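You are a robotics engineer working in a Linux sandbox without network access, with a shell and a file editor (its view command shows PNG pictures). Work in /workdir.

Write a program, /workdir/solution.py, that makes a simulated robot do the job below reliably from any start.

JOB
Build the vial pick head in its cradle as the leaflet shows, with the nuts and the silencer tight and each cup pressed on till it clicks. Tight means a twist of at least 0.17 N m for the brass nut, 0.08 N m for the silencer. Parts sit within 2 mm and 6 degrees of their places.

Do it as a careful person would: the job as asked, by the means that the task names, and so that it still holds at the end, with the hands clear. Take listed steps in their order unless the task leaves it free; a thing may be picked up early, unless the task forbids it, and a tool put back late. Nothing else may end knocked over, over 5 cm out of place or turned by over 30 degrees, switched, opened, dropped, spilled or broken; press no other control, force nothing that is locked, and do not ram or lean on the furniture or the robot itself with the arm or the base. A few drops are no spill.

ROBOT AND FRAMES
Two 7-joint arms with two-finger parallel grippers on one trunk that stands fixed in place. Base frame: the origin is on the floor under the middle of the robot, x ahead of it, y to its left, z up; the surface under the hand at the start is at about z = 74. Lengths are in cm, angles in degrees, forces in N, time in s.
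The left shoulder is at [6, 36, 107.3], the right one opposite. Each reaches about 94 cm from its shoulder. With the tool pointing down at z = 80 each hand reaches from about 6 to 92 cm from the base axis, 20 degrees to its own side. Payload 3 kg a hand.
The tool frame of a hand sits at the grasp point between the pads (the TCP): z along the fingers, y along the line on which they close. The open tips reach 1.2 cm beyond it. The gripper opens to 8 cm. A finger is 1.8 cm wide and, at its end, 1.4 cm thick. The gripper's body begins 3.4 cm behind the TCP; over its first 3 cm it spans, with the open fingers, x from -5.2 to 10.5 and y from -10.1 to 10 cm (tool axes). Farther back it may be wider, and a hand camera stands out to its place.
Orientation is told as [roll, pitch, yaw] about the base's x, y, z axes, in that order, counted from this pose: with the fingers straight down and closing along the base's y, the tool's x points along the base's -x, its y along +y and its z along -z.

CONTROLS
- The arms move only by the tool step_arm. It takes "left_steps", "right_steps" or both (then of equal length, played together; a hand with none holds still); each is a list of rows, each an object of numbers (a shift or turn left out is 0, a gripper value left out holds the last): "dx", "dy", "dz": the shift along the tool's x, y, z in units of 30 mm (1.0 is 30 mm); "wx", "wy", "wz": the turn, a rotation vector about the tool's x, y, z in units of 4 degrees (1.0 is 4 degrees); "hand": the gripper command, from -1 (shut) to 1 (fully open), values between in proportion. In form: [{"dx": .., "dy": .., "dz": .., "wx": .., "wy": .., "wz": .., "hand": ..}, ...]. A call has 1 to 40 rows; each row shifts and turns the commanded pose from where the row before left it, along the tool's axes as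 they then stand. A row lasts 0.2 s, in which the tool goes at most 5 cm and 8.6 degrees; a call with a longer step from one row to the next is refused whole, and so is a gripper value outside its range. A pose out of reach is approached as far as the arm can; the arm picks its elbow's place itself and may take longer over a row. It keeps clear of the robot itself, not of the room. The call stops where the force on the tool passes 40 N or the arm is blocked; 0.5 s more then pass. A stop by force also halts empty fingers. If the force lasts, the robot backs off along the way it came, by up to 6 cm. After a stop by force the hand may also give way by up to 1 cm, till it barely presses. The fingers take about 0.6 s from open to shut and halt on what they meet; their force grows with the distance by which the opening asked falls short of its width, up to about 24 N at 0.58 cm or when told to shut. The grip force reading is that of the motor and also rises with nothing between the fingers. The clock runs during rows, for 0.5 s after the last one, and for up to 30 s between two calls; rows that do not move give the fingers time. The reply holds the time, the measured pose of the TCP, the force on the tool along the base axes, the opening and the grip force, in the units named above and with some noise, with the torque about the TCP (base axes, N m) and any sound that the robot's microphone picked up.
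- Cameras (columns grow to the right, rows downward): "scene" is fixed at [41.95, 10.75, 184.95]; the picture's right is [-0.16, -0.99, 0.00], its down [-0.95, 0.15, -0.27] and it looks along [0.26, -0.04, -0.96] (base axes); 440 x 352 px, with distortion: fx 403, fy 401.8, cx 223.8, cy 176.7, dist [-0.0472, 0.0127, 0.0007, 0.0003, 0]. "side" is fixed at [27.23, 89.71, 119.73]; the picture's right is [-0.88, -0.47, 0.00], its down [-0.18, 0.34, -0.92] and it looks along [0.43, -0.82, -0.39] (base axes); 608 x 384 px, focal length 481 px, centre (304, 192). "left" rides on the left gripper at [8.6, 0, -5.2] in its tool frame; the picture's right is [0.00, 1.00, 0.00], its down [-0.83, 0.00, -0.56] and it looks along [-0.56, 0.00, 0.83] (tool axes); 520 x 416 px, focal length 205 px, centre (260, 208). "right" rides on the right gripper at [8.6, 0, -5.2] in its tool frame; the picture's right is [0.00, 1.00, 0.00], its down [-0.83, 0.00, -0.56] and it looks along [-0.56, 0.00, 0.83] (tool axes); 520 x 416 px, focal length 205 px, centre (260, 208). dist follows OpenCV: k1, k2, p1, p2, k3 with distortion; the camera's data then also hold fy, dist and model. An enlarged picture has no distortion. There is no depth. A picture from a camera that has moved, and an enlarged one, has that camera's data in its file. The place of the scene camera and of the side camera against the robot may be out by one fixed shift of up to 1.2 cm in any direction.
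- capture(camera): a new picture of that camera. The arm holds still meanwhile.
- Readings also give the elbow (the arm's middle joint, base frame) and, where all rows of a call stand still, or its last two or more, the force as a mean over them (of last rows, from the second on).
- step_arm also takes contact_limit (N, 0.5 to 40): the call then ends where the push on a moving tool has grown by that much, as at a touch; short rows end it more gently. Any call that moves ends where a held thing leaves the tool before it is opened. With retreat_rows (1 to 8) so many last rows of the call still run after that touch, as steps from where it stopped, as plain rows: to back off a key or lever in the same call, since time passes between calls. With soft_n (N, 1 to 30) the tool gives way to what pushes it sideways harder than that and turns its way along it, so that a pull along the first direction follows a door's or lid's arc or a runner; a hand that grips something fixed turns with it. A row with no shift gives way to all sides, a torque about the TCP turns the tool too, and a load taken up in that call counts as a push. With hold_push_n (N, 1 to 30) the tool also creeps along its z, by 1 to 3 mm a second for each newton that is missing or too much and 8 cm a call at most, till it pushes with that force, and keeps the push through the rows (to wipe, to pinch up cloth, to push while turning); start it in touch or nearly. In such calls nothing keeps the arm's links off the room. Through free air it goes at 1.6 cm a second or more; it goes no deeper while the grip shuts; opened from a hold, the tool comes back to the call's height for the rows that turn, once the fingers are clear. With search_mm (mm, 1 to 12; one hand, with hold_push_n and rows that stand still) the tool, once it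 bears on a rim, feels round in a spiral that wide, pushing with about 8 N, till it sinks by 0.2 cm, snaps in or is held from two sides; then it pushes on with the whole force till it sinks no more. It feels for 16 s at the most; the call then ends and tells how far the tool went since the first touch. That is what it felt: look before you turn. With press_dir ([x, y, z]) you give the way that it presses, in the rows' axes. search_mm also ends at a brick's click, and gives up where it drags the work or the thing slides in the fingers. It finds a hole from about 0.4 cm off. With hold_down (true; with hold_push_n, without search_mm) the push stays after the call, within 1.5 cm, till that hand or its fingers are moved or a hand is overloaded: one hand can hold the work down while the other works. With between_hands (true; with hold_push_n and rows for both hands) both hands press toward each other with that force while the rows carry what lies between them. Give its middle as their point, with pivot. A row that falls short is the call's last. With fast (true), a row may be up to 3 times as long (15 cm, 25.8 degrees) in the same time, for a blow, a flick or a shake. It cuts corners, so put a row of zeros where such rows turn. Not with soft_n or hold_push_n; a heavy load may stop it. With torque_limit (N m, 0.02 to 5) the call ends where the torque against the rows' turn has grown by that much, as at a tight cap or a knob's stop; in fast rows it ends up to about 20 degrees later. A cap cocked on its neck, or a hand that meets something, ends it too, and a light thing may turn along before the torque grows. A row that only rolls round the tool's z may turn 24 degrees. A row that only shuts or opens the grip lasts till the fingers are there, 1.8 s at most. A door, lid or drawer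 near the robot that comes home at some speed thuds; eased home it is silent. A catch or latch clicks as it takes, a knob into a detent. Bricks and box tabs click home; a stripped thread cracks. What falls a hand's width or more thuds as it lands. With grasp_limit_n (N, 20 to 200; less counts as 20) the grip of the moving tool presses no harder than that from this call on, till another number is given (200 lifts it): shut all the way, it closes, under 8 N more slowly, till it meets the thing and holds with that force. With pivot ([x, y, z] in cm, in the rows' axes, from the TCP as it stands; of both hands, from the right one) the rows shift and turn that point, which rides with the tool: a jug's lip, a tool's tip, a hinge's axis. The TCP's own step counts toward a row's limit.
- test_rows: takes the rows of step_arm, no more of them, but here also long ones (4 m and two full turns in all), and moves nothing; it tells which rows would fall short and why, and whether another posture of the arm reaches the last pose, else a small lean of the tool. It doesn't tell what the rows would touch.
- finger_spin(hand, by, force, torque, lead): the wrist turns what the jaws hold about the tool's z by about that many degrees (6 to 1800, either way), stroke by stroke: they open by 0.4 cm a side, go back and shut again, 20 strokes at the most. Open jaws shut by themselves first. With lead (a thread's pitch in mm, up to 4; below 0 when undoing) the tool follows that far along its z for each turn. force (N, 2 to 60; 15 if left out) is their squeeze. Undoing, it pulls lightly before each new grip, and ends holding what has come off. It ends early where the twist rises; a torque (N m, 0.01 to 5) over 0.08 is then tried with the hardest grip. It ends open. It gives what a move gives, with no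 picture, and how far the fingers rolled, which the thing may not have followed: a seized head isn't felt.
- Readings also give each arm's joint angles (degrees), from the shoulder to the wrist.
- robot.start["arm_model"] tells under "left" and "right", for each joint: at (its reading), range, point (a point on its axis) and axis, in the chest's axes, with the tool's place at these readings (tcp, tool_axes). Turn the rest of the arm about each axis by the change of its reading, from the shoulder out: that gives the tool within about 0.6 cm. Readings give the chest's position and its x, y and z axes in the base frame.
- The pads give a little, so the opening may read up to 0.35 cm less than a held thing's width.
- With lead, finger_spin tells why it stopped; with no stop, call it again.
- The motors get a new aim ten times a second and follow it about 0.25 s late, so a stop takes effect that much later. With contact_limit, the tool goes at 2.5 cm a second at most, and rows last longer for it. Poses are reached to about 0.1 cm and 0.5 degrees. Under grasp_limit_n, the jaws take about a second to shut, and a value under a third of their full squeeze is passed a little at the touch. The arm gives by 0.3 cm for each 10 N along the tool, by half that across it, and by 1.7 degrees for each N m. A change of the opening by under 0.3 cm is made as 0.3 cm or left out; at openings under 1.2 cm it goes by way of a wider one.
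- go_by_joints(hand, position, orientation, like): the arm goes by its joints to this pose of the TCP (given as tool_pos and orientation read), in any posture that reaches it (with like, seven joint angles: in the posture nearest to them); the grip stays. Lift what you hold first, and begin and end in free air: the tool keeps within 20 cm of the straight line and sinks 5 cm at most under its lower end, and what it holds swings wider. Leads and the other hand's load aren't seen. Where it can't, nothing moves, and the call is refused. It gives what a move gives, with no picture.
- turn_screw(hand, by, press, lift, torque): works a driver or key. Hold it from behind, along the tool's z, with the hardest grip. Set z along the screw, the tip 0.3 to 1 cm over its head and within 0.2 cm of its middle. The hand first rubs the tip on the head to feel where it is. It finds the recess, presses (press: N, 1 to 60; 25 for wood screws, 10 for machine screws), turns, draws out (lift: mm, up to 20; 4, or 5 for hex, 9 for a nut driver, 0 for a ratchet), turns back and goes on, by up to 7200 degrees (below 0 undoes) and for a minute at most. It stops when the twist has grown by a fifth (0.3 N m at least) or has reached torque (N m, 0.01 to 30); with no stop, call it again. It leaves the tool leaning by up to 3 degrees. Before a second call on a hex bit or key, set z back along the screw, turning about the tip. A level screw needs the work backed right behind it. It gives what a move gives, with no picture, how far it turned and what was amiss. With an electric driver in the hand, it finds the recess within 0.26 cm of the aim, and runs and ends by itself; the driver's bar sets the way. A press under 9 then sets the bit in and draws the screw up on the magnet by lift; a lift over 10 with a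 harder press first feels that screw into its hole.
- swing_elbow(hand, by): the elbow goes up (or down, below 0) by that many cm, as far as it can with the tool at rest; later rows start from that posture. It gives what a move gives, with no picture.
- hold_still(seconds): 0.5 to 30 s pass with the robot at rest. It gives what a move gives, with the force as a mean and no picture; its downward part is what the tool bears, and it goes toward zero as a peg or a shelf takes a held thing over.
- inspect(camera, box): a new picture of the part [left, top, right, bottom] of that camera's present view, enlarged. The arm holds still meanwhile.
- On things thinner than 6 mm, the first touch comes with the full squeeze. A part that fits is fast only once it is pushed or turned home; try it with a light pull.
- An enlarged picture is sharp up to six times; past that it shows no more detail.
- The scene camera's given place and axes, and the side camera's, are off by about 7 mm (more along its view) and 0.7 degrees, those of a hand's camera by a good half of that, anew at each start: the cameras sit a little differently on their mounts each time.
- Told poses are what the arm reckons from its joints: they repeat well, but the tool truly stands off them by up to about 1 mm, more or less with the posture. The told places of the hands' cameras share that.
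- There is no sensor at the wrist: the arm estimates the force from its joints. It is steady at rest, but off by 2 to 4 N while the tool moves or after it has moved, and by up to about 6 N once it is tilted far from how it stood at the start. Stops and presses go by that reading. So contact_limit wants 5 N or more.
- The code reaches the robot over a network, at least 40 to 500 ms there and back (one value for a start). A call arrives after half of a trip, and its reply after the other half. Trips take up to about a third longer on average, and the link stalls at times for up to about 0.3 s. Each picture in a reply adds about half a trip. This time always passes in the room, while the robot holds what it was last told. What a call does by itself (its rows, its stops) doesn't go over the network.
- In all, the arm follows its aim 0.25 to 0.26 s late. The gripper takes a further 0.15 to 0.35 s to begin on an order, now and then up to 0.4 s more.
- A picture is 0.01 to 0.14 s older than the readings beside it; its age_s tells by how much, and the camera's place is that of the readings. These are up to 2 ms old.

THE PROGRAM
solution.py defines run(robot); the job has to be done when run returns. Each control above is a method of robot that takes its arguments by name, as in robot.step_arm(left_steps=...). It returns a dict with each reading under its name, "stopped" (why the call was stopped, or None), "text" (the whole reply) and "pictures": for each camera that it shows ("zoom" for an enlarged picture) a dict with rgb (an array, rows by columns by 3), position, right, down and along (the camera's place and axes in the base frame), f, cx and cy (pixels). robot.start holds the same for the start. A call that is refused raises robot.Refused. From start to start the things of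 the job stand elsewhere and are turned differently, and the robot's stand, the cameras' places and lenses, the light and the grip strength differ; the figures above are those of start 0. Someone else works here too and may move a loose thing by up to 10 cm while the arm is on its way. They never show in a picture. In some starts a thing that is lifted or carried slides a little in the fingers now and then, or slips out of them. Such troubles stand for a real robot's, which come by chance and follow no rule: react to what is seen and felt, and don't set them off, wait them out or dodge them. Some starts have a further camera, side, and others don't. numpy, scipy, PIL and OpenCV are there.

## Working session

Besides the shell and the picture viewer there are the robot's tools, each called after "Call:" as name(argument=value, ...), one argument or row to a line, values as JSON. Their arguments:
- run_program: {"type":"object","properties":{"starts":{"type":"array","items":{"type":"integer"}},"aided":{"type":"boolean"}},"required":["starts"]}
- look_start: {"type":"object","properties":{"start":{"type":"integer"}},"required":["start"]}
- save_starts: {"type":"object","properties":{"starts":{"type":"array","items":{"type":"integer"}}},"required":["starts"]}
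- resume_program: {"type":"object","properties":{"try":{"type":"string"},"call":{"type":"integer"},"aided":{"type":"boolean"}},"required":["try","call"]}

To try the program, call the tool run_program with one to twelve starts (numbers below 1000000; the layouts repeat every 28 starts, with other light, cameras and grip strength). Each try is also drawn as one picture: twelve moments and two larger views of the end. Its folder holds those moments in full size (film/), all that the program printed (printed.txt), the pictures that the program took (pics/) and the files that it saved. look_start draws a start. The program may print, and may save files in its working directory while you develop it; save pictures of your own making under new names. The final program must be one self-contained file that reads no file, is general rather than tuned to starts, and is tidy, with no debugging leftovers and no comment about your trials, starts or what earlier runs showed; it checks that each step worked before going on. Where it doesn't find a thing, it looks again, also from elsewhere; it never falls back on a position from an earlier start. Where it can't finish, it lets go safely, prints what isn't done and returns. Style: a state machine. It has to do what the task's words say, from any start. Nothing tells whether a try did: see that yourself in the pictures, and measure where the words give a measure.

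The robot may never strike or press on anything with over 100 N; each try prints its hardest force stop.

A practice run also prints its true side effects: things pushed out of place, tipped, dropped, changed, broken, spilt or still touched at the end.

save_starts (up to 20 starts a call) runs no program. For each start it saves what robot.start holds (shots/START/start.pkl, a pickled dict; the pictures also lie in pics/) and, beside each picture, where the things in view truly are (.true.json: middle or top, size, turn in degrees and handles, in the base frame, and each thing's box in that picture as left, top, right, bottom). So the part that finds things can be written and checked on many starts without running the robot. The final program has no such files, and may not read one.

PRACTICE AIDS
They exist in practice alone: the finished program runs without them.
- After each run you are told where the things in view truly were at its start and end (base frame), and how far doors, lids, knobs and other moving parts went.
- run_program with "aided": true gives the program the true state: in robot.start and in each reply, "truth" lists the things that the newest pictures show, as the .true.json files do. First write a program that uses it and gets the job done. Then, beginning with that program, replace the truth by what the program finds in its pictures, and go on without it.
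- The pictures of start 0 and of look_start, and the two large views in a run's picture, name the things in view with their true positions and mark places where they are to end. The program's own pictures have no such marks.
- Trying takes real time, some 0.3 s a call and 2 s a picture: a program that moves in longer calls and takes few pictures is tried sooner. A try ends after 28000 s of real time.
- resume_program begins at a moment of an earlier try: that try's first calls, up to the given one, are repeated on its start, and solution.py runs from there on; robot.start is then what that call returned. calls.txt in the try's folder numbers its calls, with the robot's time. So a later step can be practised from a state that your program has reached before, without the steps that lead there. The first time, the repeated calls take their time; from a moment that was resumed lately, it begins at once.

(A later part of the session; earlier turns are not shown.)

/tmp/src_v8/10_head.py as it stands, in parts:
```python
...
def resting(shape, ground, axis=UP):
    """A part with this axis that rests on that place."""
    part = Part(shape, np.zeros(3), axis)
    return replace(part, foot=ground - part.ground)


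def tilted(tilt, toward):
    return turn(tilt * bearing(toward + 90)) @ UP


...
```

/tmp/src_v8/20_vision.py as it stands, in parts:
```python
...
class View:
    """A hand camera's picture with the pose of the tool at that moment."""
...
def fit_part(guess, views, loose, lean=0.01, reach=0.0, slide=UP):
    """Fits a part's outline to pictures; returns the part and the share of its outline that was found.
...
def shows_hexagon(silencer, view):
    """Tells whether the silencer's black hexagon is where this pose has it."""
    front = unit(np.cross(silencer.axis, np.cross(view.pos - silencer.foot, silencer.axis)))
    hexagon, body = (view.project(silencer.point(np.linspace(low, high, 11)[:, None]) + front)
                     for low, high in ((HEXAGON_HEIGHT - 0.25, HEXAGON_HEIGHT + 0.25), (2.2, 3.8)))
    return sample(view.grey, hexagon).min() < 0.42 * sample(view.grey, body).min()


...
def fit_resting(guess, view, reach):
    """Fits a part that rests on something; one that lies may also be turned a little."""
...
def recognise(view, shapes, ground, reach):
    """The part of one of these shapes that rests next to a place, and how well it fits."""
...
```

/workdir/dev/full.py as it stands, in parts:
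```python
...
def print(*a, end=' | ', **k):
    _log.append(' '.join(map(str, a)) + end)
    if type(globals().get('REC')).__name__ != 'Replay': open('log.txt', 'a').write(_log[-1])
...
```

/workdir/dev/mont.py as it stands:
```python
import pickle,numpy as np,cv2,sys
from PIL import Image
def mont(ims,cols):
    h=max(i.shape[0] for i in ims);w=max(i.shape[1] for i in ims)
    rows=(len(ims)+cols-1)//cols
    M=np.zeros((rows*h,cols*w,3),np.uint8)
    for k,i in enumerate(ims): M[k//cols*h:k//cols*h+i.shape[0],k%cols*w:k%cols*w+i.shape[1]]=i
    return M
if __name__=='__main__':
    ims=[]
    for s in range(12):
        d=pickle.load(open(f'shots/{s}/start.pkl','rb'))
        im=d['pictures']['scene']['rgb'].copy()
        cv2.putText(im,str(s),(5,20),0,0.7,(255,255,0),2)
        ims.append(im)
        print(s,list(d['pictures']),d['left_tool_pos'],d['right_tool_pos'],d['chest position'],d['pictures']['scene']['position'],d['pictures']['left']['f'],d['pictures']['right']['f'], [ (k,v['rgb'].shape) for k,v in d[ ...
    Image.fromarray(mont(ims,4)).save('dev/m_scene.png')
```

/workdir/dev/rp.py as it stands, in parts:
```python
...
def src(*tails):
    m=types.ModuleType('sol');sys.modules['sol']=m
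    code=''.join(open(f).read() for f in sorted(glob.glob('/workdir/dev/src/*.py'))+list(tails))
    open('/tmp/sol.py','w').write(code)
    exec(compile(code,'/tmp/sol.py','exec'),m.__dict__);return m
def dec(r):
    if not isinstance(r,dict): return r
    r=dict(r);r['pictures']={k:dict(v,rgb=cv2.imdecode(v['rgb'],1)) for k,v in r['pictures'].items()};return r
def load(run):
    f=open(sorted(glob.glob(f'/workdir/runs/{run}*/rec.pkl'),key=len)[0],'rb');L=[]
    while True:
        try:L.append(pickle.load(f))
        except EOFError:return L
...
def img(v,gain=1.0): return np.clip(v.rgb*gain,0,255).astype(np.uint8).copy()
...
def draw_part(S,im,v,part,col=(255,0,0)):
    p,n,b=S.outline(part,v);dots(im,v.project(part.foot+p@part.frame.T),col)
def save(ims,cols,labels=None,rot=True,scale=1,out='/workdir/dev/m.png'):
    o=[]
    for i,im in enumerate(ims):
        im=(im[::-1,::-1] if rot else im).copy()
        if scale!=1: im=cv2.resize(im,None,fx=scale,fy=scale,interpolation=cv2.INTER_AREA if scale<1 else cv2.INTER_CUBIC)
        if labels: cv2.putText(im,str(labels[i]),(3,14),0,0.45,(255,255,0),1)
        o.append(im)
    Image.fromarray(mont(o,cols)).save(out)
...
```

```bash
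cd /workdir; cat dev/src/30_hand.py dev/src/40_bench.py
```

```text
# ---------------------------------------------------------------- the arms

def finger_boxes(width):
    """The room that the fingers take, as (low, high) corners in the tool's frame."""
    steps = ((0.9, 0.0, 1.45, -0.6, 1.15), (1.05, 0.5, 2.1, -1.5, -0.6), (1.05, 0.9, 2.7, -3.4, -1.5))
    return [((-x, min(side * (width / 2 + a), side * (width / 2 + b)), z0),
             (x, max(side * (width / 2 + a), side * (width / 2 + b)), z1))
            for x, a, b, z0, z1 in steps for side in (-1, 1)]


HOVER, LEEWAY = 4.5, 1.2  # how far from a part the hand stops to look, and how much wider than it the jaws open
SLIDE = 2.2  # how far a part may slide down in the fingers and still be held
PALM_BOX = ((-2.5, -10, -4.5), (2.5, 10, -3.3))
BODY_BOXES = [((-2.2, -10.3, -6.0), (2.2, 10.3, -3.4)), ((-3.0, -10.3, -15.0), (3.0, 10.3, -6.0)),
              ((-5.2, -1.8, -8.3), (-2.2, 1.8, -4.6)), ((7.7, -1.5, -8.3), (11.1, 1.5, -4.9)),
              ((2.2, -0.6, -10.5), (8.0, 0.6, -6.6)), ((-4.4, -4.4, -24.0), (4.4, 4.4, -10.5))]


def body_depth(axes):
    """How far the gripper's body reaches below the tool's middle."""
    return -min((corners(low, high) @ axes[2]).min() for low, high in BODY_BOXES)


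def tip_depth(axes):
    """How far the fingertips reach below the tool's middle."""
    return np.abs(axes[2]) @ (0.9, 2.5, 1.2)


def release_pitch(held):
    """For a part held so: the tool's pitch for setting it down, its tilt at rest and how far it has to rock there."""
    if abs(held.axis[1]) > 0.7:
        return 0.0, 90, 0.0
    lean = np.degrees(np.arctan2(held.axis[0], -held.axis[2]))
    for tilt, slack, height in ((0, held.shape.steady, -held.foot @ held.axis), (90, 25, 1.6), (-90, 25, 1.6)):
        camera_down = 35 + np.degrees(np.arcsin((height - 2.0) / 11.5))
        pitch = np.clip(wrapped(lean - tilt), -camera_down, STEEPEST_PITCH)
        if (rock := abs(wrapped(lean - tilt) - pitch)) <= slack:
            return pitch, abs(tilt), rock
    return wrapped(lean - 180), 180, 0.0


class Hand:
    """One arm with its gripper and its camera."""

    def __init__(self, robot, name, readings):
        self.robot, self.name, self.readings = robot, name, readings
        self.side = 1 if name == 'left' else -1
        shoulder = np.array(robot.start['arm_model'][name]['point'][0])
        self.shoulder = np.array(readings['chest position']) + shoulder @ np.array(readings['chest axes'])
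        self.plain_joints = list(readings[name + '_joint angles'])
        self.mount = np.zeros(6)
        self.manifold = None
        self.held, self.span, self.taken_at = None, 0.0, None
        self.sounds = ''

    @property
    def pos(self):
        return np.array(self.readings[self.name + '_tool_pos'], float)

    @property
    def axes(self):
        angles = self.readings[self.name + '_orientation']
        return Rotation.from_euler('xyz', angles, degrees=True).as_matrix() @ TOOL_DOWN

    @property
    def width(self):
        return float(self.readings[self.name + '_gripper_width'])

    @property
    def wound_up(self):
        """Tells whether the arm is so far from its plain posture that the elbow may swing out on a straight way."""
        joints = self.readings[self.name + '_joint angles']
        return max(abs(joints[2]), abs(joints[4])) > 45 or joints[5] < -10

    @property
    def carried(self):
        """The held part in the base frame."""
        return self.held.moved(self.axes, self.pos)

    def wrist(self, pos, axes):
        """Where the wrist is when the arm stretches toward this pose."""
        back = pos - WRIST_BACK * axes[:, 2]
        inward = self.shoulder - back
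        return back + WRIST_ASIDE * unit(inward - (inward @ axes[:, 2]) * axes[:, 2])

    def spare_reach(self, pos, axes=TOOL_DOWN):
        return WRIST_REACH - np.linalg.norm(self.wrist(pos, axes) - self.shoulder)

    def within_reach(self, pos, axes=TOOL_DOWN, spare=3.0):
        """That place, drawn toward the shoulder as far as is needed to reach it with ease."""
        pos = np.array(pos, float)
        for _ in range(3):
            pos += unit(at_height(self.shoulder - pos, 0)) * max(0.0, spare - self.spare_reach(pos, axes))
        return pos

    def unwrap(self, yaw, pos):
        """That yaw as the last joint reaches it at this place."""
        middle = heading(pos - self.shoulder) - 45 * self.side
        return middle + wrapped(yaw - middle)

    def spare_turn(self, yaw, pos):
        return 164 - abs(self.unwrap(yaw, pos) - heading(pos - self.shoulder) + 45 * self.side)

    def call(self, control, **arguments):
        try:
            reply = getattr(self.robot, control)(**arguments)
        except self.robot.Refused as refusal:
            raise Trouble(f'{control} was refused: {refusal}') from refusal
        self.readings.update(reply)
        self.sounds += str(reply.get('heard', ''))
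        return reply

    def play(self, rows, **options):
        for first in range(0, len(rows), 40):
            reply = self.call('step_arm', **{self.name + '_steps': rows[first:first + 40]}, **options)
            if reply['stopped']:
                break
        return reply

    def rows(self, poses, pace):
        """Rows along straight lines through the poses, easing in and out at each."""
        rows, pos, axes = [], self.pos, self.axes
        for end_pos, end_axes in poses:
            (yaw0, lean0), (yaw1, lean1) = yaw_and_lean(axes), yaw_and_lean(end_axes)
            yaw0, yaw1, start = self.unwrap(yaw0, pos), self.unwrap(yaw1, end_pos), pos
            upright = max(np.linalg.norm(lean0), np.linalg.norm(lean1)) < 2
            need = max(np.linalg.norm(end_pos - pos) / pace,
                       (abs(yaw1 - yaw0) + np.linalg.norm(lean1 - lean0)) / (8.0 if upright else 7.0))
            speeds = np.ones(max(1, int(np.ceil(need))))
            if need > 1:
                speeds = np.concatenate([[0.5], speeds, [0.3]])
            for share in np.cumsum(speeds) / speeds.sum():
                next_pos = start + share * (end_pos - start)
                next_axes = tool_axes(yaw0 + share * (yaw1 - yaw0), lean0 + share * (lean1 - lean0))
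                spin = Rotation.from_matrix(axes.T @ next_axes).as_rotvec(degrees=True)
                step = np.concatenate([axes.T @ (next_pos - pos) / 3, spin / 4])
                rows.append(dict(zip(('dx', 'dy', 'dz', 'wx', 'wy', 'wz'), step.tolist())))
                pos, axes = next_pos, next_axes
            rows.append({'dz': 0.0})
        return rows[:-1]

    def go(self, *poses, width=None, pace=None):
        """Moves through free air, and checks that the tool got there."""
        rows = self.rows(poses, pace or (2.5 if self.held else 4.0))
        if width is not None:
            rows[0]['hand'] = width / 4 - 1
        for _ in range(2):
            stopped = self.play(rows)['stopped']
            if stopped:
                raise Trouble(f'the {self.name} arm was stopped: {stopped}')
            twist = Rotation.from_matrix(self.axes.T @ poses[-1][1]).magnitude()
            if np.linalg.norm(self.pos - poses[-1][0]) < 0.6 and np.degrees(twist) < 2.5:
                return
            rows = self.rows(poses[-1:], 2.0)
        raise Trouble(f'the {self.name} arm fell short of its aim')

    def travel(self, pos, axes, over, width=None):
        """Goes to a pose by rising, crossing no lower than `over`, and sinking."""
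        poses = []
        if self.pos[2] < over - 0.3:
            poses.append((self.within_reach(at_height(self.pos, over), self.axes, 0.0), self.axes))
        if pos[2] < over - 0.3:
            poses.append((self.within_reach(at_height(pos, over), axes, 0.0), axes))
        self.go(*poses, (pos, axes), width=width)

    def retire(self, over):
        """Rises, and goes back beside the trunk by the joints, which brings the elbow on top again."""
        home, yaw = self.shoulder + (34, 4 * self.side, -6), -25 * self.side
        if np.linalg.norm(self.pos - home) < 2:
            return
        if self.pos[2] < over - 0.3:
            self.go((self.within_reach(at_height(self.pos, over), self.axes, 0.0), self.axes))
        try:
            self.call('go_by_joints', hand=self.name, position=home.tolist(), orientation=[0, 0, yaw],
                      like=self.plain_joints)
        except Trouble:
            self.go((home, tool_axes(yaw)))
        if np.linalg.norm(self.pos - home) > 2:
            raise Trouble(f'the {self.name} arm did not get out of the way')

    def align(self, pos, axes, point=(0.0, 0.0, 0.0), slack=0.06):
        """Corrects the pose till a point of the tool's frame is over its place."""
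        aim = pos + axes @ point
        for _ in range(4):
            miss = aim - self.pos - self.axes @ point
            twisted = np.degrees(Rotation.from_matrix(self.axes.T @ axes).magnitude()) > 0.4
            if np.hypot(miss[0], miss[1]) < slack and abs(miss[2]) < 0.15 and not twisted:
                break
            end = axes if twisted else self.axes
            if self.play(self.rows([(aim - end @ point, end)], 1.0))['stopped']:
                raise Trouble(f'the {self.name} hand met something while lining up')

    def feel(self, *places, force=8.0, pace=0.5):
        """Moves through these places till the tool meets that force; tells whether it did."""
        rows = self.rows([(place, self.axes) for place in places], pace)
        return bool(self.play(rows, contact_limit=force)['stopped'])

    def feel_for_hole(self):
        """Presses the held part down and feels round for its way in."""
        self.play([{'dz': 0.0}] * 2, hold_push_n=10, search_mm=4, press_dir=(-self.axes[2]).tolist())

    def grip(self, width, gently=False):
        for _ in range(3):
            if not self.play([{'hand': width / 4 - 1}], grasp_limit_n=20 if gently else 200)['stopped']:
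                break

    def wring(self, angle):
        """Turns what stands between the open fingers slowly on by that angle, or till they slip on it."""
        self.play([{'wz': -angle / 16}] * 4)
        self.grip(0.0)
        self.play([{'wz': angle / 48}] * 12 + [{'wz': 0.0}])

    def lift(self, height):
        """Lifts what has just been gripped, and checks that it came along."""
        self.play(self.rows([(self.pos + height * UP, self.axes)], 0.8))
        if not self.holds(self.held.shape):
            self.settle()
        if not self.holds(self.held.shape):
            raise Trouble(f'the {self.held.shape.name} did not come up with the {self.name} hand')

    def holds(self, shape):
        squeezed = self.readings[self.name + '_grip_force'] > 1.2
        return squeezed and -0.25 < self.span - self.width < (0.9 if shape.soft else 0.45)

    def let_go(self):
        self.held = None
        self.grip(self.span + LEEWAY)
        self.go((self.within_reach(self.pos - 3.5 * self.axes[:, 2], self.axes, 0.0), self.axes), pace=1.5)

    def settle(self):
        self.call('hold_still', seconds=0.5)

    def look(self, points=None):
        """A picture, enlarged to these points if any are given."""
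        if points is None:
            picture = self.robot.capture(camera=self.name)['pictures'][self.name]
        else:
            pos, axes = camera_pose(self.pos, self.axes, self.mount)
            local = (np.asarray(points) - pos) @ axes
            pixels = CAMERA_SIZE / 2 + CAMERA_F * local[:, :2] / np.maximum(local[:, 2:], 1.0)
            low, high = np.clip(pixels.min(0), 0, CAMERA_SIZE), np.clip(pixels.max(0), 0, CAMERA_SIZE)
            size = CAMERA_SIZE * max(((high - low) / CAMERA_SIZE).max(), 0.17)
            low = np.clip((low + high - size) / 2, 0, CAMERA_SIZE - size)
            box = [int(round(v)) for v in (*low, *(low + size))]
            picture = self.robot.inspect(camera=self.name, box=box)['pictures']['zoom']
        return View(picture, self.pos, self.mount, self.width, self.held and self.carried)

    def look_at(self, part, margin):
        return self.look(around(part.skin(), margin))

    def look_at_load(self):
        """A picture of the held part and of the room below it."""
        skin = self.carried.skin()
        return self.look(around(np.vstack([skin, skin - SLIDE * UP]), 0.8))

    def load_size(self, axes):
        """How far the fingers and their load reach below and around the tool's middle as it turns to these axes."""
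        if self.held is None:
            return 1.5, 4.0
        if self.held.shape is PLATE:
            return 2.0, PLATE_SIZE[0] / 2
        return SLIDE / 2 - (self.held.skin() @ np.column_stack([self.axes[2], axes[2]])).min(initial=-1.0), 4.0

    def room(self, pos, axes, width, obstacles, bench):
        """How far the hand stays from the obstacles, and its body from the bench, in this pose and on the way in."""
        wrist, local = self.wrist(pos, axes), axes.T @ (obstacles - pos).T
        room = min(2.0, pos[2] - body_depth(axes) - bench, wrist[2] - 6.5 - bench,
                   cdist([wrist], obstacles).min(initial=99) - 6.5)
        for low, high in np.array(BODY_BOXES + finger_boxes(width))[..., None]:
            if room > 0:
                beyond = local - np.clip(local, low - 2.0 * UP[:, None], high)
                room = min(room, np.sqrt((beyond ** 2).sum(0).min(initial=4.0)))
        return room

# ---------------------------------------------------------------- the manifold and the cameras

# Views of the manifold: station, height, way back toward the shoulder, turn of the last joint, outward lean.
CALIBRATION_VIEWS = ((3, 20, 2, 0, 0), (3, 11.5, 1, 60, 0), (3, 11.5, 1, 0, 0), (3, 10, 0, 0, 25),
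                     (3, 11.5, 5, -10, -15), (-2, 11.5, 4, -40, 0), (8, 10, 3, -70, 0), (3, 11.5, 1, -110, 0))


def manifold_holes(plan):
    """The bar through the manifold's holes, turned toward its port, and the holes by station; or None."""
    spots = plan.dark_spots(HOLE_RADIUS, 0.2)
    body = cv2.blur(plan.grey, (int(2.0 / plan.step),) * 2)
    spots = spots[sample(body, plan.cell(spots) + 0.5) < 0.6]
    bar, met = row_of_spots(spots, STEM_HOLES + (PORT,), 0.35)
    return (bar, met) if len(met) == len(STEM_HOLES) + 1 else None


def manifold_skin(manifold):
    """Points on the manifold with its studs, its air fitting and the blocks of its cradle."""
    blocks = (((-10.5, -2.3, -2.6), (15.1, 2.3, 0)), ((-11.7, -3.4, -4.3), (-7.0, 3.4, -1.1)),
              ((11.6, -3.4, -4.3), (16.3, 3.4, -1.1)), ((6.7, 2.3, -2.2), (8.3, 4.6, -0.5)),
              *(((s - 0.3, -0.3, 0), (s + 0.3, 0.3, STUD_TOP)) for s in STUDS))
    return np.vstack([block_points(manifold.top, manifold.along, np.array(low), np.array(high))
                      for low, high in blocks])


def spot_manifold(hand):
    """The manifold's rough place from where the hand is, or None."""
    found = manifold_holes(Plan(hand.look(), BENCH_GUESS + MANIFOLD_HEIGHT, hand.pos - 28, hand.pos + 28, 0.12))
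    return found and found[0]


def adjust_mount(sightings, guess):
    """The camera's mounting error and the manifold's place that explain all sightings, and what is left over."""
    seen = [(view, {station: view.project(hole) for station, hole in holes.items()}) for view, holes in sightings]

    def misfit(q):
        bar, misses = Bar(q[6:9], bearing(q[9])), []
        for view, pixels in seen:
            view.remount(q[:6])
            misses += [(view.project(bar.point(station)) - pixel) / view.scale(bar.point(station))
                       for station, pixel in pixels.items()]
        return np.concatenate(misses)

    start = np.concatenate([np.zeros(6), guess.top, [heading(guess.along)]])
    q = least_squares(lambda q: np.append(misfit(q), q[:6] * 0.03), start, loss='soft_l1', f_scale=0.03).x
    return q[:6], Bar(q[6:9], bearing(q[9])), float(np.percentile(np.abs(misfit(q)), 90))


def fit_mount(views, guess):
    """The camera's mounting error and the manifold's place from pictures of its holes: first roughly, then finely."""
    low, high = np.sort([guess.point(STEM_HOLES[-1]), guess.point(PORT)], axis=0)
    rows = [(view, manifold_holes(Plan(view, guess.top[2], low - 5, high + 5, 0.08))) for view in views]
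    sightings = [(view, row[1]) for view, row in rows if row]
    for least in (18, 24, 34):
        if sum(len(holes) for _, holes in sightings) < least:
            raise Trouble('the camera saw too little of the manifold')
        mount, guess, error = adjust_mount(sightings, guess)
        sightings = []
        for view in views:
            view.remount(mount)
            holes = {station: fit_hole(view, guess.point(station), HOLE_RADIUS) for station in STEM_HOLES + (PORT,)}
            sightings.append((view, {station: hole for station, hole in holes.items() if hole is not None}))
    if error > 0.06:
        raise Trouble('the camera could not be calibrated')
    return mount, guess


def calibrate_camera(hand, guess):
    """Finds how the hand's camera sits, and where the manifold is by this arm's reckoning."""
    views = []
    for station, height, back, twist, lean in CALIBRATION_VIEWS:
        aim = guess.point(station, up=height)
        outward = unit(at_height(aim - hand.shoulder, 0))
        axes = tool_axes(heading(outward) + twist * hand.side, lean * np.cross(outward, UP))
        hand.go((hand.within_reach(aim - back * outward, axes, 1.5), axes))
        hand.settle()
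        views.append(hand.look(around([guess.point(STEM_HOLES[-1]), guess.point(PORT)], (3, 3, 0))))
    hand.mount, hand.manifold = fit_mount(views, guess)


# ---------------------------------------------------------------- the other things on the bench

def wide_plan(view, z, farthest, step):
    return Plan(view, z, (45, view.pos[1] - 35), (farthest, view.pos[1] + 35), step)


def spot_rack(view, bench):
    """The white rack's place in a picture, or None."""
    rack, match = wide_plan(view, bench + RACK_SIZE[2], 92, 0.25).pale_rectangle(RACK_SIZE)
    return Bar(rack.top, rack.along * np.sign(-rack.along[1])) if match > 0.58 else None


def redness(rgb):
    return (rgb[..., 0] - rgb[..., 1:].max(-1)) / (rgb.mean(-1) + 0.12)


def spot_plate(view, z):
    """The red plate's rough place, its top being at height z, or None."""
    plan = wide_plan(view, z, 115, 0.15)
    mask = cv2.morphologyEx((redness(plan.rgb) > 0.45).astype(np.uint8), cv2.MORPH_CLOSE, plan.disc(1.0)) > 0
    return next((Plate(bar.top, bar.along) for bar in plan.bars(mask, (19, 23.5), (2.8, 6.5))), None)


def fit_plate(guess, view, loose, lean, reach=0.9):
    """The plate's pose from its edges and holes, and the share of them that was found."""
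    seen, share = fit_part(Part(PLATE, guess.top, guess.along), [view], loose, np.array(lean), reach)
    return Plate(seen.foot, seen.axis), share


def spot_leaflet(view, bench, near):
    """Points on the leaflet's face, from the line along which it stands on the bench; none if it is not seen."""
    plan = Plan(view, bench, near - (0, 35, 0), near + (38, 35, 0), 0.25)
    cream = cv2.GaussianBlur(plan.rgb @ YELLOW + 0.15 * (plan.grey - 1), (0, 0), 1.0)
    paper = ((cream > 0.04) & (plan.grey > 0.85) & (redness(plan.rgb) < 0.2) & plan.valid).astype(np.uint8)
    paper = cv2.morphologyEx(cv2.morphologyEx(paper, cv2.MORPH_CLOSE, plan.disc(2.0)), cv2.MORPH_OPEN, plan.disc(4.0))
    rows, first = np.arange(len(paper)), paper.argmax(1)
    foot = plan.point(np.column_stack([first, rows])[(first > 0) & plan.valid[rows, first - 3]])
    best = []
    for along in (bearing(angle) for angle in range(55, 126)):
        across = foot @ np.cross(UP, along)
        on_line = np.abs(across - across[:, None]) < 0.4
        if len(foot) and on_line.sum(1).max() > len(best):
            best, line = foot[on_line[on_line.sum(1).argmax()]], along
    if len(best) * plan.step < 10:
        return np.empty((0, 3))
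    rise = UP + np.tan(np.radians(LEAFLET_LEAN)) * np.cross(line, UP)
    length = max(level_gap(best[0], best[-1]), LEAFLET_WIDTH)
    return np.array([(best[0] + best[-1]) / 2 + s * line + h * rise for h in np.arange(0, LEAFLET_HEIGHT, 0.8)
                     for s in np.arange(-length / 2 - 1, length / 2 + 1.5, 0.8)])
```

```bash
cd /workdir; sed -n 98,200p dev/src/20_vision.py; for r in runs/031_start* runs/030_start*; do echo $r $(ls -l --time-style=+%H:%M $r/snap_0_calibrate.pkl $r/log.txt | awk '{print $6}') $(tail -c 260 $r/printed.txt | grep -o 'calls [0-9]* cpu [0-9]*'); done
```

```text
        self.grey = self.rgb.mean(2)

    def point(self, cell):
        flat = self.low + np.asarray(cell, float) * self.step
        return np.concatenate([flat, np.full_like(flat[..., :1], self.z)], -1)

    def cell(self, point):
        return (np.asarray(point)[..., :2] - self.low) / self.step

    def disc(self, diameter):
        return cv2.getStructuringElement(cv2.MORPH_ELLIPSE, (int(diameter / self.step) // 2 * 2 + 1,) * 2)

    def bars(self, mask, length, width):
        """The patches of a mask whose length and width lie in these ranges, the best filled first."""
        found = []
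        for contour in cv2.findContours((mask & self.valid).astype(np.uint8), cv2.RETR_EXTERNAL, 1)[0]:
            centre, sides, angle = cv2.minAreaRect(contour)
            long_side, short_side = max(sides) * self.step, min(sides) * self.step
            if length[0] < long_side < length[1] and width[0] < short_side < width[1]:
                fill = cv2.contourArea(contour) / (sides[0] * sides[1])
                found.append((fill, Bar(self.point(centre), bearing(angle + 90 * (sides[1] > sides[0])))))
        return [bar for fill, bar in sorted(found, key=lambda item: -item[0]) if fill > 0.55]

    def pale_rectangle(self, size):
        """The rectangle of this size that is best marked off as paler than its surroundings, and how well."""
        light = cv2.GaussianBlur(np.log(self.grey + 0.03).astype(np.float32), (0, 0), 1.0)
        slopes = np.array(np.gradient(light)[::-1]) * ndimage.binary_erosion(self.valid, iterations=3)
        slopes /= np.linalg.norm(slopes, axis=0) + 0.015
        half = size[:2] / 2 / self.step
        inward = np.repeat([[0, -1], [0, 1], [-1, 0], [1, 0]], [36, 36, 12, 12], axis=0)
        along = np.concatenate([np.linspace(-0.9, 0.9, count) for count in (36, 36, 12, 12)])
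        points = (np.abs(inward[:, ::-1]) * along[:, None] - inward) * half
        reach, best = int(np.hypot(*half)) + 1, (-1.0,)
        for angle in range(0, 180, 3):
            spin = turn(UP * angle)[:2, :2]
            cells = np.round(points @ spin.T).astype(int) + reach
            kernels = np.zeros((2, 2 * reach + 1, 2 * reach + 1), np.float32)
            kernels[:, cells[:, 1], cells[:, 0]] = spin @ inward.T
            score = sum(cv2.filter2D(slope, -1, kernel, borderType=0) for slope, kernel in zip(slopes, kernels))
            _, top, _, cell = cv2.minMaxLoc(score)
            best = max(best, (top, *cell, angle))

        def match(q):
            spin = turn(UP * q[2])[:2, :2]
            cells = points @ spin.T + q[:2] + 0.5
            return np.mean(sum(sample(slope, cells) * normal for slope, normal in zip(slopes, spin @ inward.T)))

        first = np.array(best[1:], float)
        q = minimize(lambda q: -match(q), first, method='Nelder-Mead',
                     options={'initial_simplex': first + np.eye(4, 3), 'xatol': 0.05}).x
        return Bar(self.point(q[:2]), bearing(q[2])), match(q)

    def dark_spots(self, radius, contrast):
        """The middles of round spots that are darker than everything just around them."""
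        light = np.log(self.grey + 0.03)
        reach = int(np.ceil(1.9 * radius / self.step))
        distance = np.hypot(*np.mgrid[-reach:reach + 1, -reach:reach + 1]) * self.step / radius
        inner, outer = (distance <= 0.75).astype(np.float32), ((distance > 1.35) & (distance <= 1.9))
        smooth = cv2.GaussianBlur(light, (0, 0), 0.2 * radius / self.step)
        score = cv2.erode(smooth, outer.astype(np.uint8)) - cv2.filter2D(light, -1, inner / inner.sum())
        score[cv2.erode(self.valid.astype(np.uint8), np.ones(distance.shape, np.uint8)) == 0] = 0
        score = cv2.GaussianBlur(score, (0, 0), 0.2 * radius / self.step)
        peaks = (score > contrast) & (score == ndimage.maximum_filter(score, 2 * reach + 1))
        return self.point(np.argwhere(peaks)[:, ::-1])

    def best_stem(self):
        """Where and in which direction a black seal is best followed by a smooth, round, grey body, and how well."""
        light = cv2.GaussianBlur(np.log(self.grey + 0.03).astype(np.float32), (0, 0), 0.04 / self.step)
        colour = np.ptp(self.rgb, axis=2) / (self.grey + 0.1)
        inside = ndimage.binary_erosion(self.valid, iterations=3).astype(np.float32)
        dark = cv2.morphologyEx(light, cv2.MORPH_BLACKHAT, self.disc(0.5)) * inside
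        cells = np.argwhere(dark > 0.6)[:, ::-1]
        cells, best = cells[::len(cells) // 1500 + 1], (0.0, None, 0)

        def beside(image, alongs, acrosses):
            shifts = np.array(list(product(alongs, acrosses))) @ turn(-UP * angle)[:2, :2] / self.step
            return sample(image, cells + 0.5 + shifts[:, None]).reshape(len(alongs), len(acrosses), -1)

        for angle in range(0, 360 if len(cells) else 0, 6):
            before, seal, after = beside(light, (-0.3, 0, 0.3), (-0.2, 0, 0.2))
            body = beside(light, (1.7, 2.2, 2.7, 3.2), (-0.4, -0.2, 0, 0.2, 0.4))
            spigot = (before + after).mean(0) / 2
            flaws = np.array([0.8 / np.maximum((np.minimum(before, after) - seal).mean(0), 0.01),
                              0.1 / (body.mean(0).std(0) + 0.001), body.std(0).mean(0) / 0.08,
                              np.abs(spigot - body[:, 1:4].mean((0, 1))) / 0.5,
                              beside(colour, (-0.3, 0.3, 2.0, 3.0), (0,)).mean((0, 1)) / 0.15])
            score = beside(inside, (-0.3, 1.7, 3.2), (-0.5, 0.5)).min((0, 1)) / np.sqrt((flaws ** 2).mean(0))
            if score.max() > best[0]:
                best = (score.max(), self.point(cells[score.argmax()]), angle)
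        return best

    def busy_spots(self):
        """The places where edges crowd as they do on a part, the busiest first."""
        light = cv2.GaussianBlur(np.log(self.grey + 0.03).astype(np.float32), (0, 0), 1.0)
        slope = np.hypot(*np.gradient(light)) / self.step * ndimage.binary_erosion(self.valid, iterations=4)
        score = cv2.GaussianBlur(slope / (slope + 0.5), (0, 0), 0.7 / self.step)
        peaks = (score > 0.28) & (score == ndimage.maximum_filter(score, int(2.5 / self.step)))
        return self.point(np.argwhere(peaks)[np.argsort(-score[peaks]), ::-1])


def steepest(values, offsets, blur):
    """For each row of samples: the offset at which it rises most steeply, and how steeply."""
    slope = np.maximum(ndimage.gaussian_filter1d(values, blur, axis=-1, order=1, mode='nearest'), 0)
runs/031_start13 16:31 15:46 calls 593 cpu 271
runs/031_start28 16:24 15:46 calls 531 cpu 91
runs/031_start32 16:23 15:46 calls 553 cpu 88
runs/031_start35 16:31 15:46 calls 842 cpu 348
runs/031_start38 16:26 15:46 calls 581 cpu 107
runs/031_start41 17:16 15:46 calls 1080 cpu 990
runs/030_start1 15:32 14:58 calls 525 cpu 51
runs/030_start10 15:33 14:58 calls 534 cpu 51
runs/030_start12 15:34 14:58 calls 521 cpu 49
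runs/030_start13 15:07 14:58 calls 264 cpu 34
runs/030_start3 15:33 14:58 calls 530 cpu 54
runs/030_start5 15:32 14:58 calls 543 cpu 56
```

```bash
cd /workdir; cat dev/rp.py | head -30; cat dev/rec.py | head -70; ls runs/032_start2/pics | awk 'NR>0' | sed -n '1p;2p;3p'; ls runs/032_start2/pics | wc -l; grep -A3 'DROP silencer' runs/032_start2/log.txt | cut -c1-1300; echo; grep 'DROP silencer' runs/032_start0/log.txt | cut -c1-1500
```

```text
"""offline helpers: load a recorded run; replay the current source on it"""
import pickle,glob,sys,types,numpy as np,cv2
from PIL import Image
sys.path.insert(0,'/workdir/dev')
from mont import mont
np.set_printoptions(precision=2,suppress=True,linewidth=200)
def src(*tails):
    m=types.ModuleType('sol');sys.modules['sol']=m
    code=''.join(open(f).read() for f in sorted(glob.glob('/workdir/dev/src/*.py'))+list(tails))
    open('/tmp/sol.py','w').write(code)
    exec(compile(code,'/tmp/sol.py','exec'),m.__dict__);return m
def dec(r):
    if not isinstance(r,dict): return r
    r=dict(r);r['pictures']={k:dict(v,rgb=cv2.imdecode(v['rgb'],1)) for k,v in r['pictures'].items()};return r
def load(run):
    f=open(sorted(glob.glob(f'/workdir/runs/{run}*/rec.pkl'),key=len)[0],'rb');L=[]
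    while True:
        try:L.append(pickle.load(f))
        except EOFError:return L
class End(BaseException):pass
class Replay:
    replay=True
    class Refused(Exception):pass
    def __init__(s,run,stop=None): s.L=load(run);s.start=dec(s.L[0][2]);s.n=0;s.stop=stop;s.truth=s.start.get('truth')
    def __getattr__(s,name):
        def f(**kw):
            s.n+=1
            if s.n>=len(s.L) or (s.stop and s.n>s.stop): raise End('end')
            n,k,r=s.L[s.n]
            if n!=name: raise End(f'diverged at {s.n}: {name} vs {n}')


# ================= dev only
import pickle as _pickle, time as _time, traceback as _tb
np.set_printoptions(precision=2, suppress=True, linewidth=200)
class Rec:
    def __init__(s, robot):
        s.robot = robot; s.Refused = robot.Refused; s.start = robot.start; s.cost = {}; s.n = 0; s.truth = robot.start.get('truth')
        s.f = open('rec.pkl', 'wb'); s.put('start', {}, robot.start)
    def put(s, name, kw, r):
        if isinstance(r, dict):
            r = dict(r)
            r['pictures'] = {k: dict(v, rgb=cv2.imencode('.png', np.asarray(v['rgb']))[1]) for k, v in (r.get('pictures') or {}).items()}
            if r.get('truth'): s.truth = r['truth']
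        _pickle.dump((name, kw, r), s.f); s.f.flush()
    def __getattr__(s, name):
        def f(**kw):
            s.n += 1; t = _time.time()
            try: r = getattr(s.robot, name)(**kw)
            except s.robot.Refused as e:
                s.put(name, kw, str(e)); raise
            c = s.cost.setdefault(name, [0, 0]); c[0] += 1; c[1] += _time.time() - t
            s.put(name, kw, r); return r
        return f
def dev_main(robot, body):
    r = robot if type(robot).__name__ == 'Replay' else Rec(robot)
    globals()["REC"] = r; t = _time.process_time()
    try: body(r)
    except Exception: print(_tb.format_exc()[-1500:])
    print('calls', r.n, 'cpu %.0f' % (_time.process_time() - t), {k: (v[0], round(v[1])) for k, v in r.__dict__.get('cost', {}).items()})
_fit = fit_part
FITS = []
def fit_part(guess, views, *a, **k):
    p, share = _fit(guess, views, *a, **k); FITS.append((REC.n, views[-1], guess, p, share)); return p, share
def _plain(o):
    if isinstance(o, Shape): return ('Shape', o.name.upper().split()[-1])
    if isinstance(o, (Part, Bar, Place)): return (type(o).__name__, {k: _plain(v) for k, v in o.__dict__.items()})
    if isinstance(o, list): return [_plain(v) for v in o]
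    if isinstance(o, tuple): o = np.array(o)
    if isinstance(o, np.ndarray): return ('A', np.round(o, 4).tolist() if o.size < 100 else np.round(o, 1).tolist())
    return o.item() if isinstance(o, np.generic) else o
def _rich(o):
    if isinstance(o, list): return [_rich(v) for v in o]
    if not isinstance(o, tuple): return o
    if o[0] == 'Shape': return globals()[o[1]]
    if o[0] == 'A': return np.array(o[1], float) if len(o[1]) else np.empty((0, 3))
    return globals()[o[0]](**{k: _rich(v) for k, v in o[1].items()})
def snap(c):
    d = {k: _plain(v) for k, v in c.__dict__.items() if k not in ('left', 'right', 'aim', 'failed_aims')}
    for h in (c.left, c.right): d[h.name] = {k: _plain(getattr(h, k)) for k in ('mount', 'manifold', 'held', 'span')}
    return d
def unsnap(c, d):
    for k, v in d.items():
        if k in ('left', 'right'):
            for a, b in v.items(): setattr(getattr(c, k), a, _rich(b))
        else: setattr(c, k, _rich(v))
000_left.json
000_left.png
000_right.json
1772
[1072 2253s fetch] pick silencer 0 0.99 | [1078 2266s relay] relay: DROP silencer [66.06 21.31 82.12] | [1080 2271s recover] [1083 2276s survey] seek silencer [64.8  19.51 75.1 ] 91 0.89 | note silencer [64.88 19.53 75.06] 90 -92 0.69 | seek silencer [74.48 20.38 75.49] 89 0.77 | note silencer [74.08 20.52 75.48] 89 -179 0.41 | seek silencer [62.29 30.75 76.16] 0 0.37 | seek silencer [62.8   5.9  76.16] 0 0.6 | note silencer [63.1   7.57 76.14] 0 -151 0.85 | seek silencer [72.28 -4.66 75.48] 90 0.55 | note silencer [73.95 -5.16 76.54] 0 78 0.47 | seek silencer [ 88.1  -19.22  76.16] 0 0.41 | seek silencer [64.85 19.59 75.08] 89 0.71 | note silencer [64.83 19.52 75.06] 90 -92 0.93 | 
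[1131 2678s gather] 
[1131 2678s fetch] pick silencer 92 0.84 | [1137 2702s relay] hold [-0.   -0.08  0.06] 90.1 0.92 | [1145 2716s survey] seek silencer [63.49 16.92 75.1 ] 91 0.93 | note silencer [63.57 16.89 75.08] 89 -112 0.72 | 
[1159 2856s gather] 

[948 1639s fetch] pick silencer 0 1.0 | [954 1650s relay] relay: DROP silencer [62.25 37.76 82.22] | [956 1654s recover] [959 1658s survey] note spacer [66.32  3.2  74.92] 90 -94 0.68 | seek silencer [77.32 23.34 76.5 ] 0 0.53 | note silencer [77.18 23.2  75.44] 90 90 0.41 | seek silencer [75.57 25.49 76.13] 0 0.41 | seek silencer [71.13 30.03 76.12] 0 0.37 | note nut [63.55  7.99 75.02] 0 61 0.98 | note nut [64.95  5.07 75.02] 0 141 0.98 | seek silencer [63.94  3.41 76.12] 0 0.6 | note silencer [64.74  4.98 76.13] 180 113 0.65 | seek silencer [72.38 -6.14 76.12] 0 0.38 | seek silencer [71.99  6.23 76.12] 0 0.25 | seek silencer [70.39 29.59 76.12] 0 0.43 | seek silencer [72.51 23.72 75.43] 89 0.34 | seek silencer [59.82 46.19 76.65] 89 0.18 | note nut [63.46  7.93 75.02] 0 -59 1.0 | note nut [64.88  5.02 75.02] 0 -53 0.86 | 
```

```bash
cd /workdir; cat > /tmp/ix.py <<'E'
import pickle,sys,numpy as np,cv2
run,a,b=sys.argv[1],int(sys.argv[2]),int(sys.argv[3])
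f=open(f'/workdir/runs/{run}/rec.pkl','rb');L={}
for i in range(b+1):
    r=pickle.load(f)
    if i>=a: L[i]=r
pickle.dump(L,open(f'/tmp/{run}.pkl','wb'))
for i,(n,k,r) in L.items():
    if isinstance(r,dict) and n in('capture',):
        t=[(np.round(t['centre'],1).tolist(),t.get('tilt')) for t in r.get('truth',[]) if 'silencer' in t['name']]
        print(i,n,t,end='; ')
E
timeout 100 python3 /tmp/ix.py 032_start0 954 975; echo; timeout 100 python3 /tmp/ix.py 032_start2 1078 1165; cat dev/mont.py; sed -n 30,60p dev/rp.py
```

```text
961 capture [([58.7, 40.7, 1.0], 90)]; 
1085 capture [([64.9, 19.6, 75.0], 90)]; 1103 capture [([64.9, 19.6, 75.0], 90)]; 1119 capture [([64.9, 19.6, 75.0], 90)]; 1139 capture [([63.6, 16.9, 77.6], 90)]; 1147 capture [([63.6, 17.0, 74.9], 90)]; import pickle,numpy as np,cv2,sys
from PIL import Image
def mont(ims,cols):
    h=max(i.shape[0] for i in ims);w=max(i.shape[1] for i in ims)
    rows=(len(ims)+cols-1)//cols
    M=np.zeros((rows*h,cols*w,3),np.uint8)
    for k,i in enumerate(ims): M[k//cols*h:k//cols*h+i.shape[0],k%cols*w:k%cols*w+i.shape[1]]=i
    return M
if __name__=='__main__':
    ims=[]
    for s in range(12):
        d=pickle.load(open(f'shots/{s}/start.pkl','rb'))
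        im=d['pictures']['scene']['rgb'].copy()
        cv2.putText(im,str(s),(5,20),0,0.7,(255,255,0),2)
        ims.append(im)
        print(s,list(d['pictures']),d['left_tool_pos'],d['right_tool_pos'],d['chest position'],d['pictures']['scene']['position'],d['pictures']['left']['f'],d['pictures']['right']['f'], [ (k,v['rgb'].shape) for k,v in d['pictures'].items()])
    Image.fromarray(mont(ims,4)).save('dev/m_scene.png')
            if n!=name: raise End(f'diverged at {s.n}: {name} vs {n}')
            if isinstance(r,str): raise s.Refused(r)
            if r.get('truth'): s.truth=r['truth']
            return dec(r)
        return f
def views(S,run,mounts=None):
    """call number -> View (with .hand, .width)"""
    L=load(run);out={};last=dict(L[0][2])
    for i,(n,k,r) in enumerate(L):
        if not isinstance(r,dict):continue
        last.update(r)
        if n in('capture','inspect') and k['camera'] in('left','right'):
            h=k['camera'];p=list(dec(r)['pictures'].values())[0]
            v=S.View(p,last[h+'_tool_pos'],(mounts or {}).get(h,np.zeros(6)),last[h+'_gripper_width']);v.hand=h;v.truth=last.get('truth');out[i]=v
    return out
def img(v,gain=1.0): return np.clip(v.rgb*gain,0,255).astype(np.uint8).copy()
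def dots(im,px,col=(255,0,0),r=0):
    for u in np.atleast_2d(px):
        if np.isfinite(u).all() and abs(u).max()<5000:
            if r: cv2.circle(im,(int(u[0]),int(u[1])),r,col,1)
            elif 0<=u[0]<im.shape[1] and 0<=u[1]<im.shape[0]: im[int(u[1]),int(u[0])]=col
def draw_part(S,im,v,part,col=(255,0,0)):
    p,n,b=S.outline(part,v);dots(im,v.project(part.foot+p@part.frame.T),col)
def save(ims,cols,labels=None,rot=True,scale=1,out='/workdir/dev/m.png'):
    o=[]
    for i,im in enumerate(ims):
        im=(im[::-1,::-1] if rot else im).copy()
        if scale!=1: im=cv2.resize(im,None,fx=scale,fy=scale,interpolation=cv2.INTER_AREA if scale<1 else cv2.INTER_CUBIC)
        if labels: cv2.putText(im,str(labels[i]),(3,14),0,0.45,(255,255,0),1)
        o.append(im)
    Image.fromarray(mont(o,cols)).save(out)
```

```bash
cd /workdir/dev; cat > t_sil.py <<'E'
from rp import *
import time
S=src()
L=pickle.load(open('/tmp/032_start2.pkl','rb'))
snap=pickle.load(open(glob.glob('/workdir/runs/032_start2/snap_1083_survey.pkl')[0],'rb'))
mounts={h:np.array(snap[h]['mount'][1]) for h in('left','right')}
V={};last={}
for i,(n,k,r) in L.items():
    if not isinstance(r,dict):continue
    last.update(r)
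    if n in('capture','inspect'):
        h=k['camera'];p=list(dec(r)['pictures'].values())[0]
        V[i]=S.View(p,last[h+'_tool_pos'],mounts[h],last[h+'_gripper_width'])
if __name__=='__main__':
    print([(i,L[i][0][:4]) for i in L])
    ids=[1085,1086,1095,1099,1130,1134,1158,1162]
    ids=[min(V,key=lambda j:abs(j-i)) for i in ids]
    save([img(V[i]) for i in ids],4,ids,scale=0.7)
E
timeout 100 python3 t_sil.py
```

```text
[(1078, 'step'), (1079, 'step'), (1080, 'step'), (1081, 'hold'), (1082, 'step'), (1083, 'step'), (1084, 'step'), (1085, 'capt'), (1086, 'insp'), (1087, 'insp'), (1088, 'insp'), (1089, 'insp'), (1090, 'insp'), (1091, 'insp'), (1092, 'insp'), (1093, 'insp'), (1094, 'insp'), (1095, 'insp'), (1096, 'step'), (1097, 'insp'), (1098, 'step'), (1099, 'insp'), (1100, 'step'), (1101, 'go_b'), (1102, 'step'), (1103, 'capt'), (1104, 'insp'), (1105, 'insp'), (1106, 'insp'), (1107, 'insp'), (1108, 'insp'), (1109, 'insp'), (1110, 'insp'), (1111, 'insp'), (1112, 'step'), (1113, 'insp'), (1114, 'step'), (1115, 'insp'), (1116, 'step'), (1117, 'go_b'), (1118, 'step'), (1119, 'capt'), (1120, 'insp'), (1121, 'insp'), (1122, 'insp'), (1123, 'insp'), (1124, 'insp'), (1125, 'insp'), (1126, 'insp'), (1127, 'insp'), (1128, 'insp'), (1129, 'insp'), (1130, 'step'), (1131, 'insp'), (1132, 'step'), (1133, 'hold'), (1134, 'insp'), (1135, 'step'), (1136, 'step'), (1137, 'step'), (1138, 'step'), (1139, 'capt'), (1140, 'insp'), (1141, 'step'), (1142, 'step'), (1143, 'step'), (1144, 'step'), (1145, 'step'), (1146, 'step'), (1147, 'capt'), (1148, 'insp'), (1149, 'insp'), (1150, 'insp'), (1151, 'insp'), (1152, 'insp'), (1153, 'insp'), (1154, 'insp'), (1155, 'insp'), (1156, 'insp'), (1157, 'insp'), (1158, 'step'), (1159, 'insp'), (1160, 'step'), (1161, 'hold'), (1162, 'insp'), (1163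, 'step'), (1164, 'step'), (1165, 'step')]
```

View /workdir/dev/m.png

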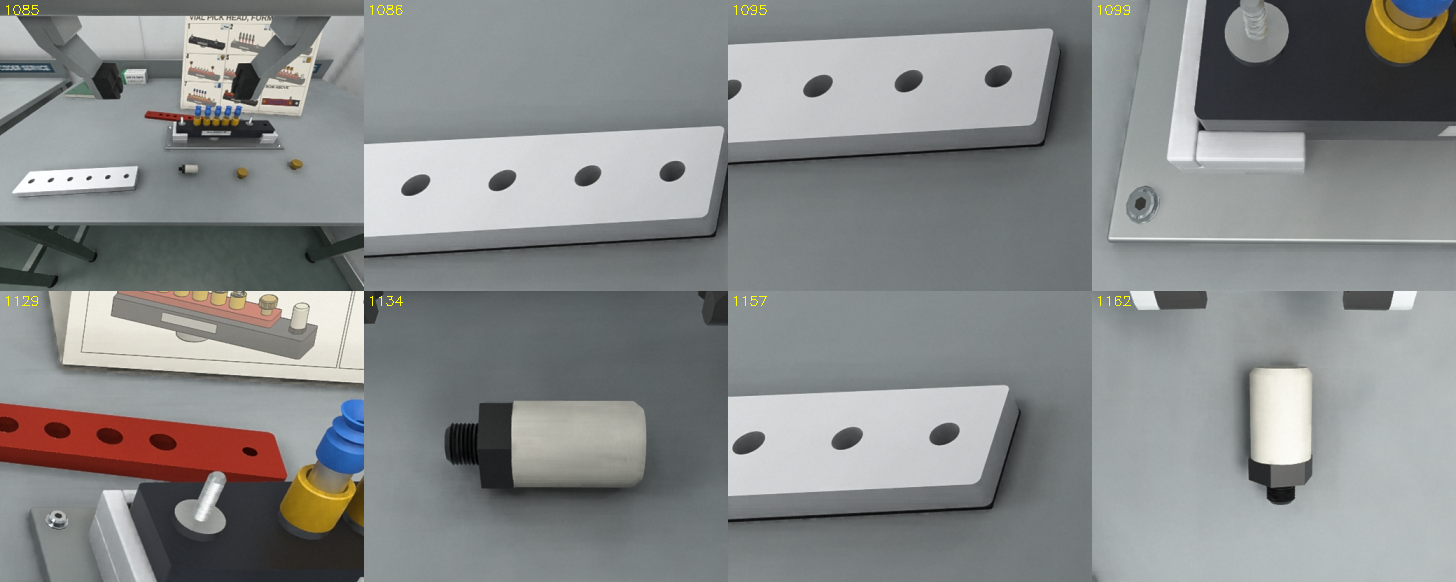

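```bash
cd /workdir/dev; cat > t_sil2.py <<'E'
from t_sil import *
ims=[];lab=[]
for i,g,hd in ((1097,(64.9,19.6),-92),(1131,(64.9,19.6),-92),(1134,(64.9,19.6),-92),(1159,(63.6,16.95),-112),(1162,(63.6,16.95),-112)):
    v=V[i];guess=S.resting(S.SILENCER,np.array([*g,74.0]),S.tilted(89,hd))
    t=time.time();p,sh=S.fit_resting(guess,v,0.8);t=time.time()-t
    p0,sh0=S.fit_part(guess,[v],(1,1,0.05),np.array([10.0,1.5]),0.8)
    p1,sh1=S.fit_part(p0,[v],(1,1,0.1),np.array([10.0,2.5]))
    t2=time.time();r=S.recognise(v,[S.SILENCER],np.array([*g,74.0]),1.6);t2=time.time()-t2
    print(i,p.middle,round(p.tilt,1),round(sh,2),round(sh0,2),'again',p1.middle,round(p1.tilt,1),round(sh1,2),S.shows_hexagon(p,v),'%.2f'%t,'rec',round(r[1],2),'%.1f'%t2)
    im=img(v);draw_part(S,im,v,p);ims.append(im);lab.append(i)
save(ims,3,lab)
E
timeout 200 python3 t_sil2.py
```

```text
1097 [64.88 19.53 75.05] 89.8 0.74 0.74 again [64.89 19.58 74.99] 93.1 0.9 True 0.11 rec 0.84 4.3
1131 [64.83 19.52 75.06] 90.3 0.98 0.98 again [64.84 19.55 74.98] 93.1 0.92 True 0.11 rec 0.93 4.1
1134 [64.8  20.17 75.07] 89.0 0.78 0.78 again [64.81 20.17 75.07] 89.0 0.77 True 0.10 rec 0.72 4.1
1159 [63.58 16.9  75.04] 88.9 0.74 0.74 again [63.62 16.92 74.86] 87.8 0.89 True 0.09 rec 0.67 4.3
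1162 [63.55 16.86 75.07] 88.7 0.51 0.86 again [63.55 16.86 75.05] 88.5 0.85 False 0.08 rec 0.61 4.0
```

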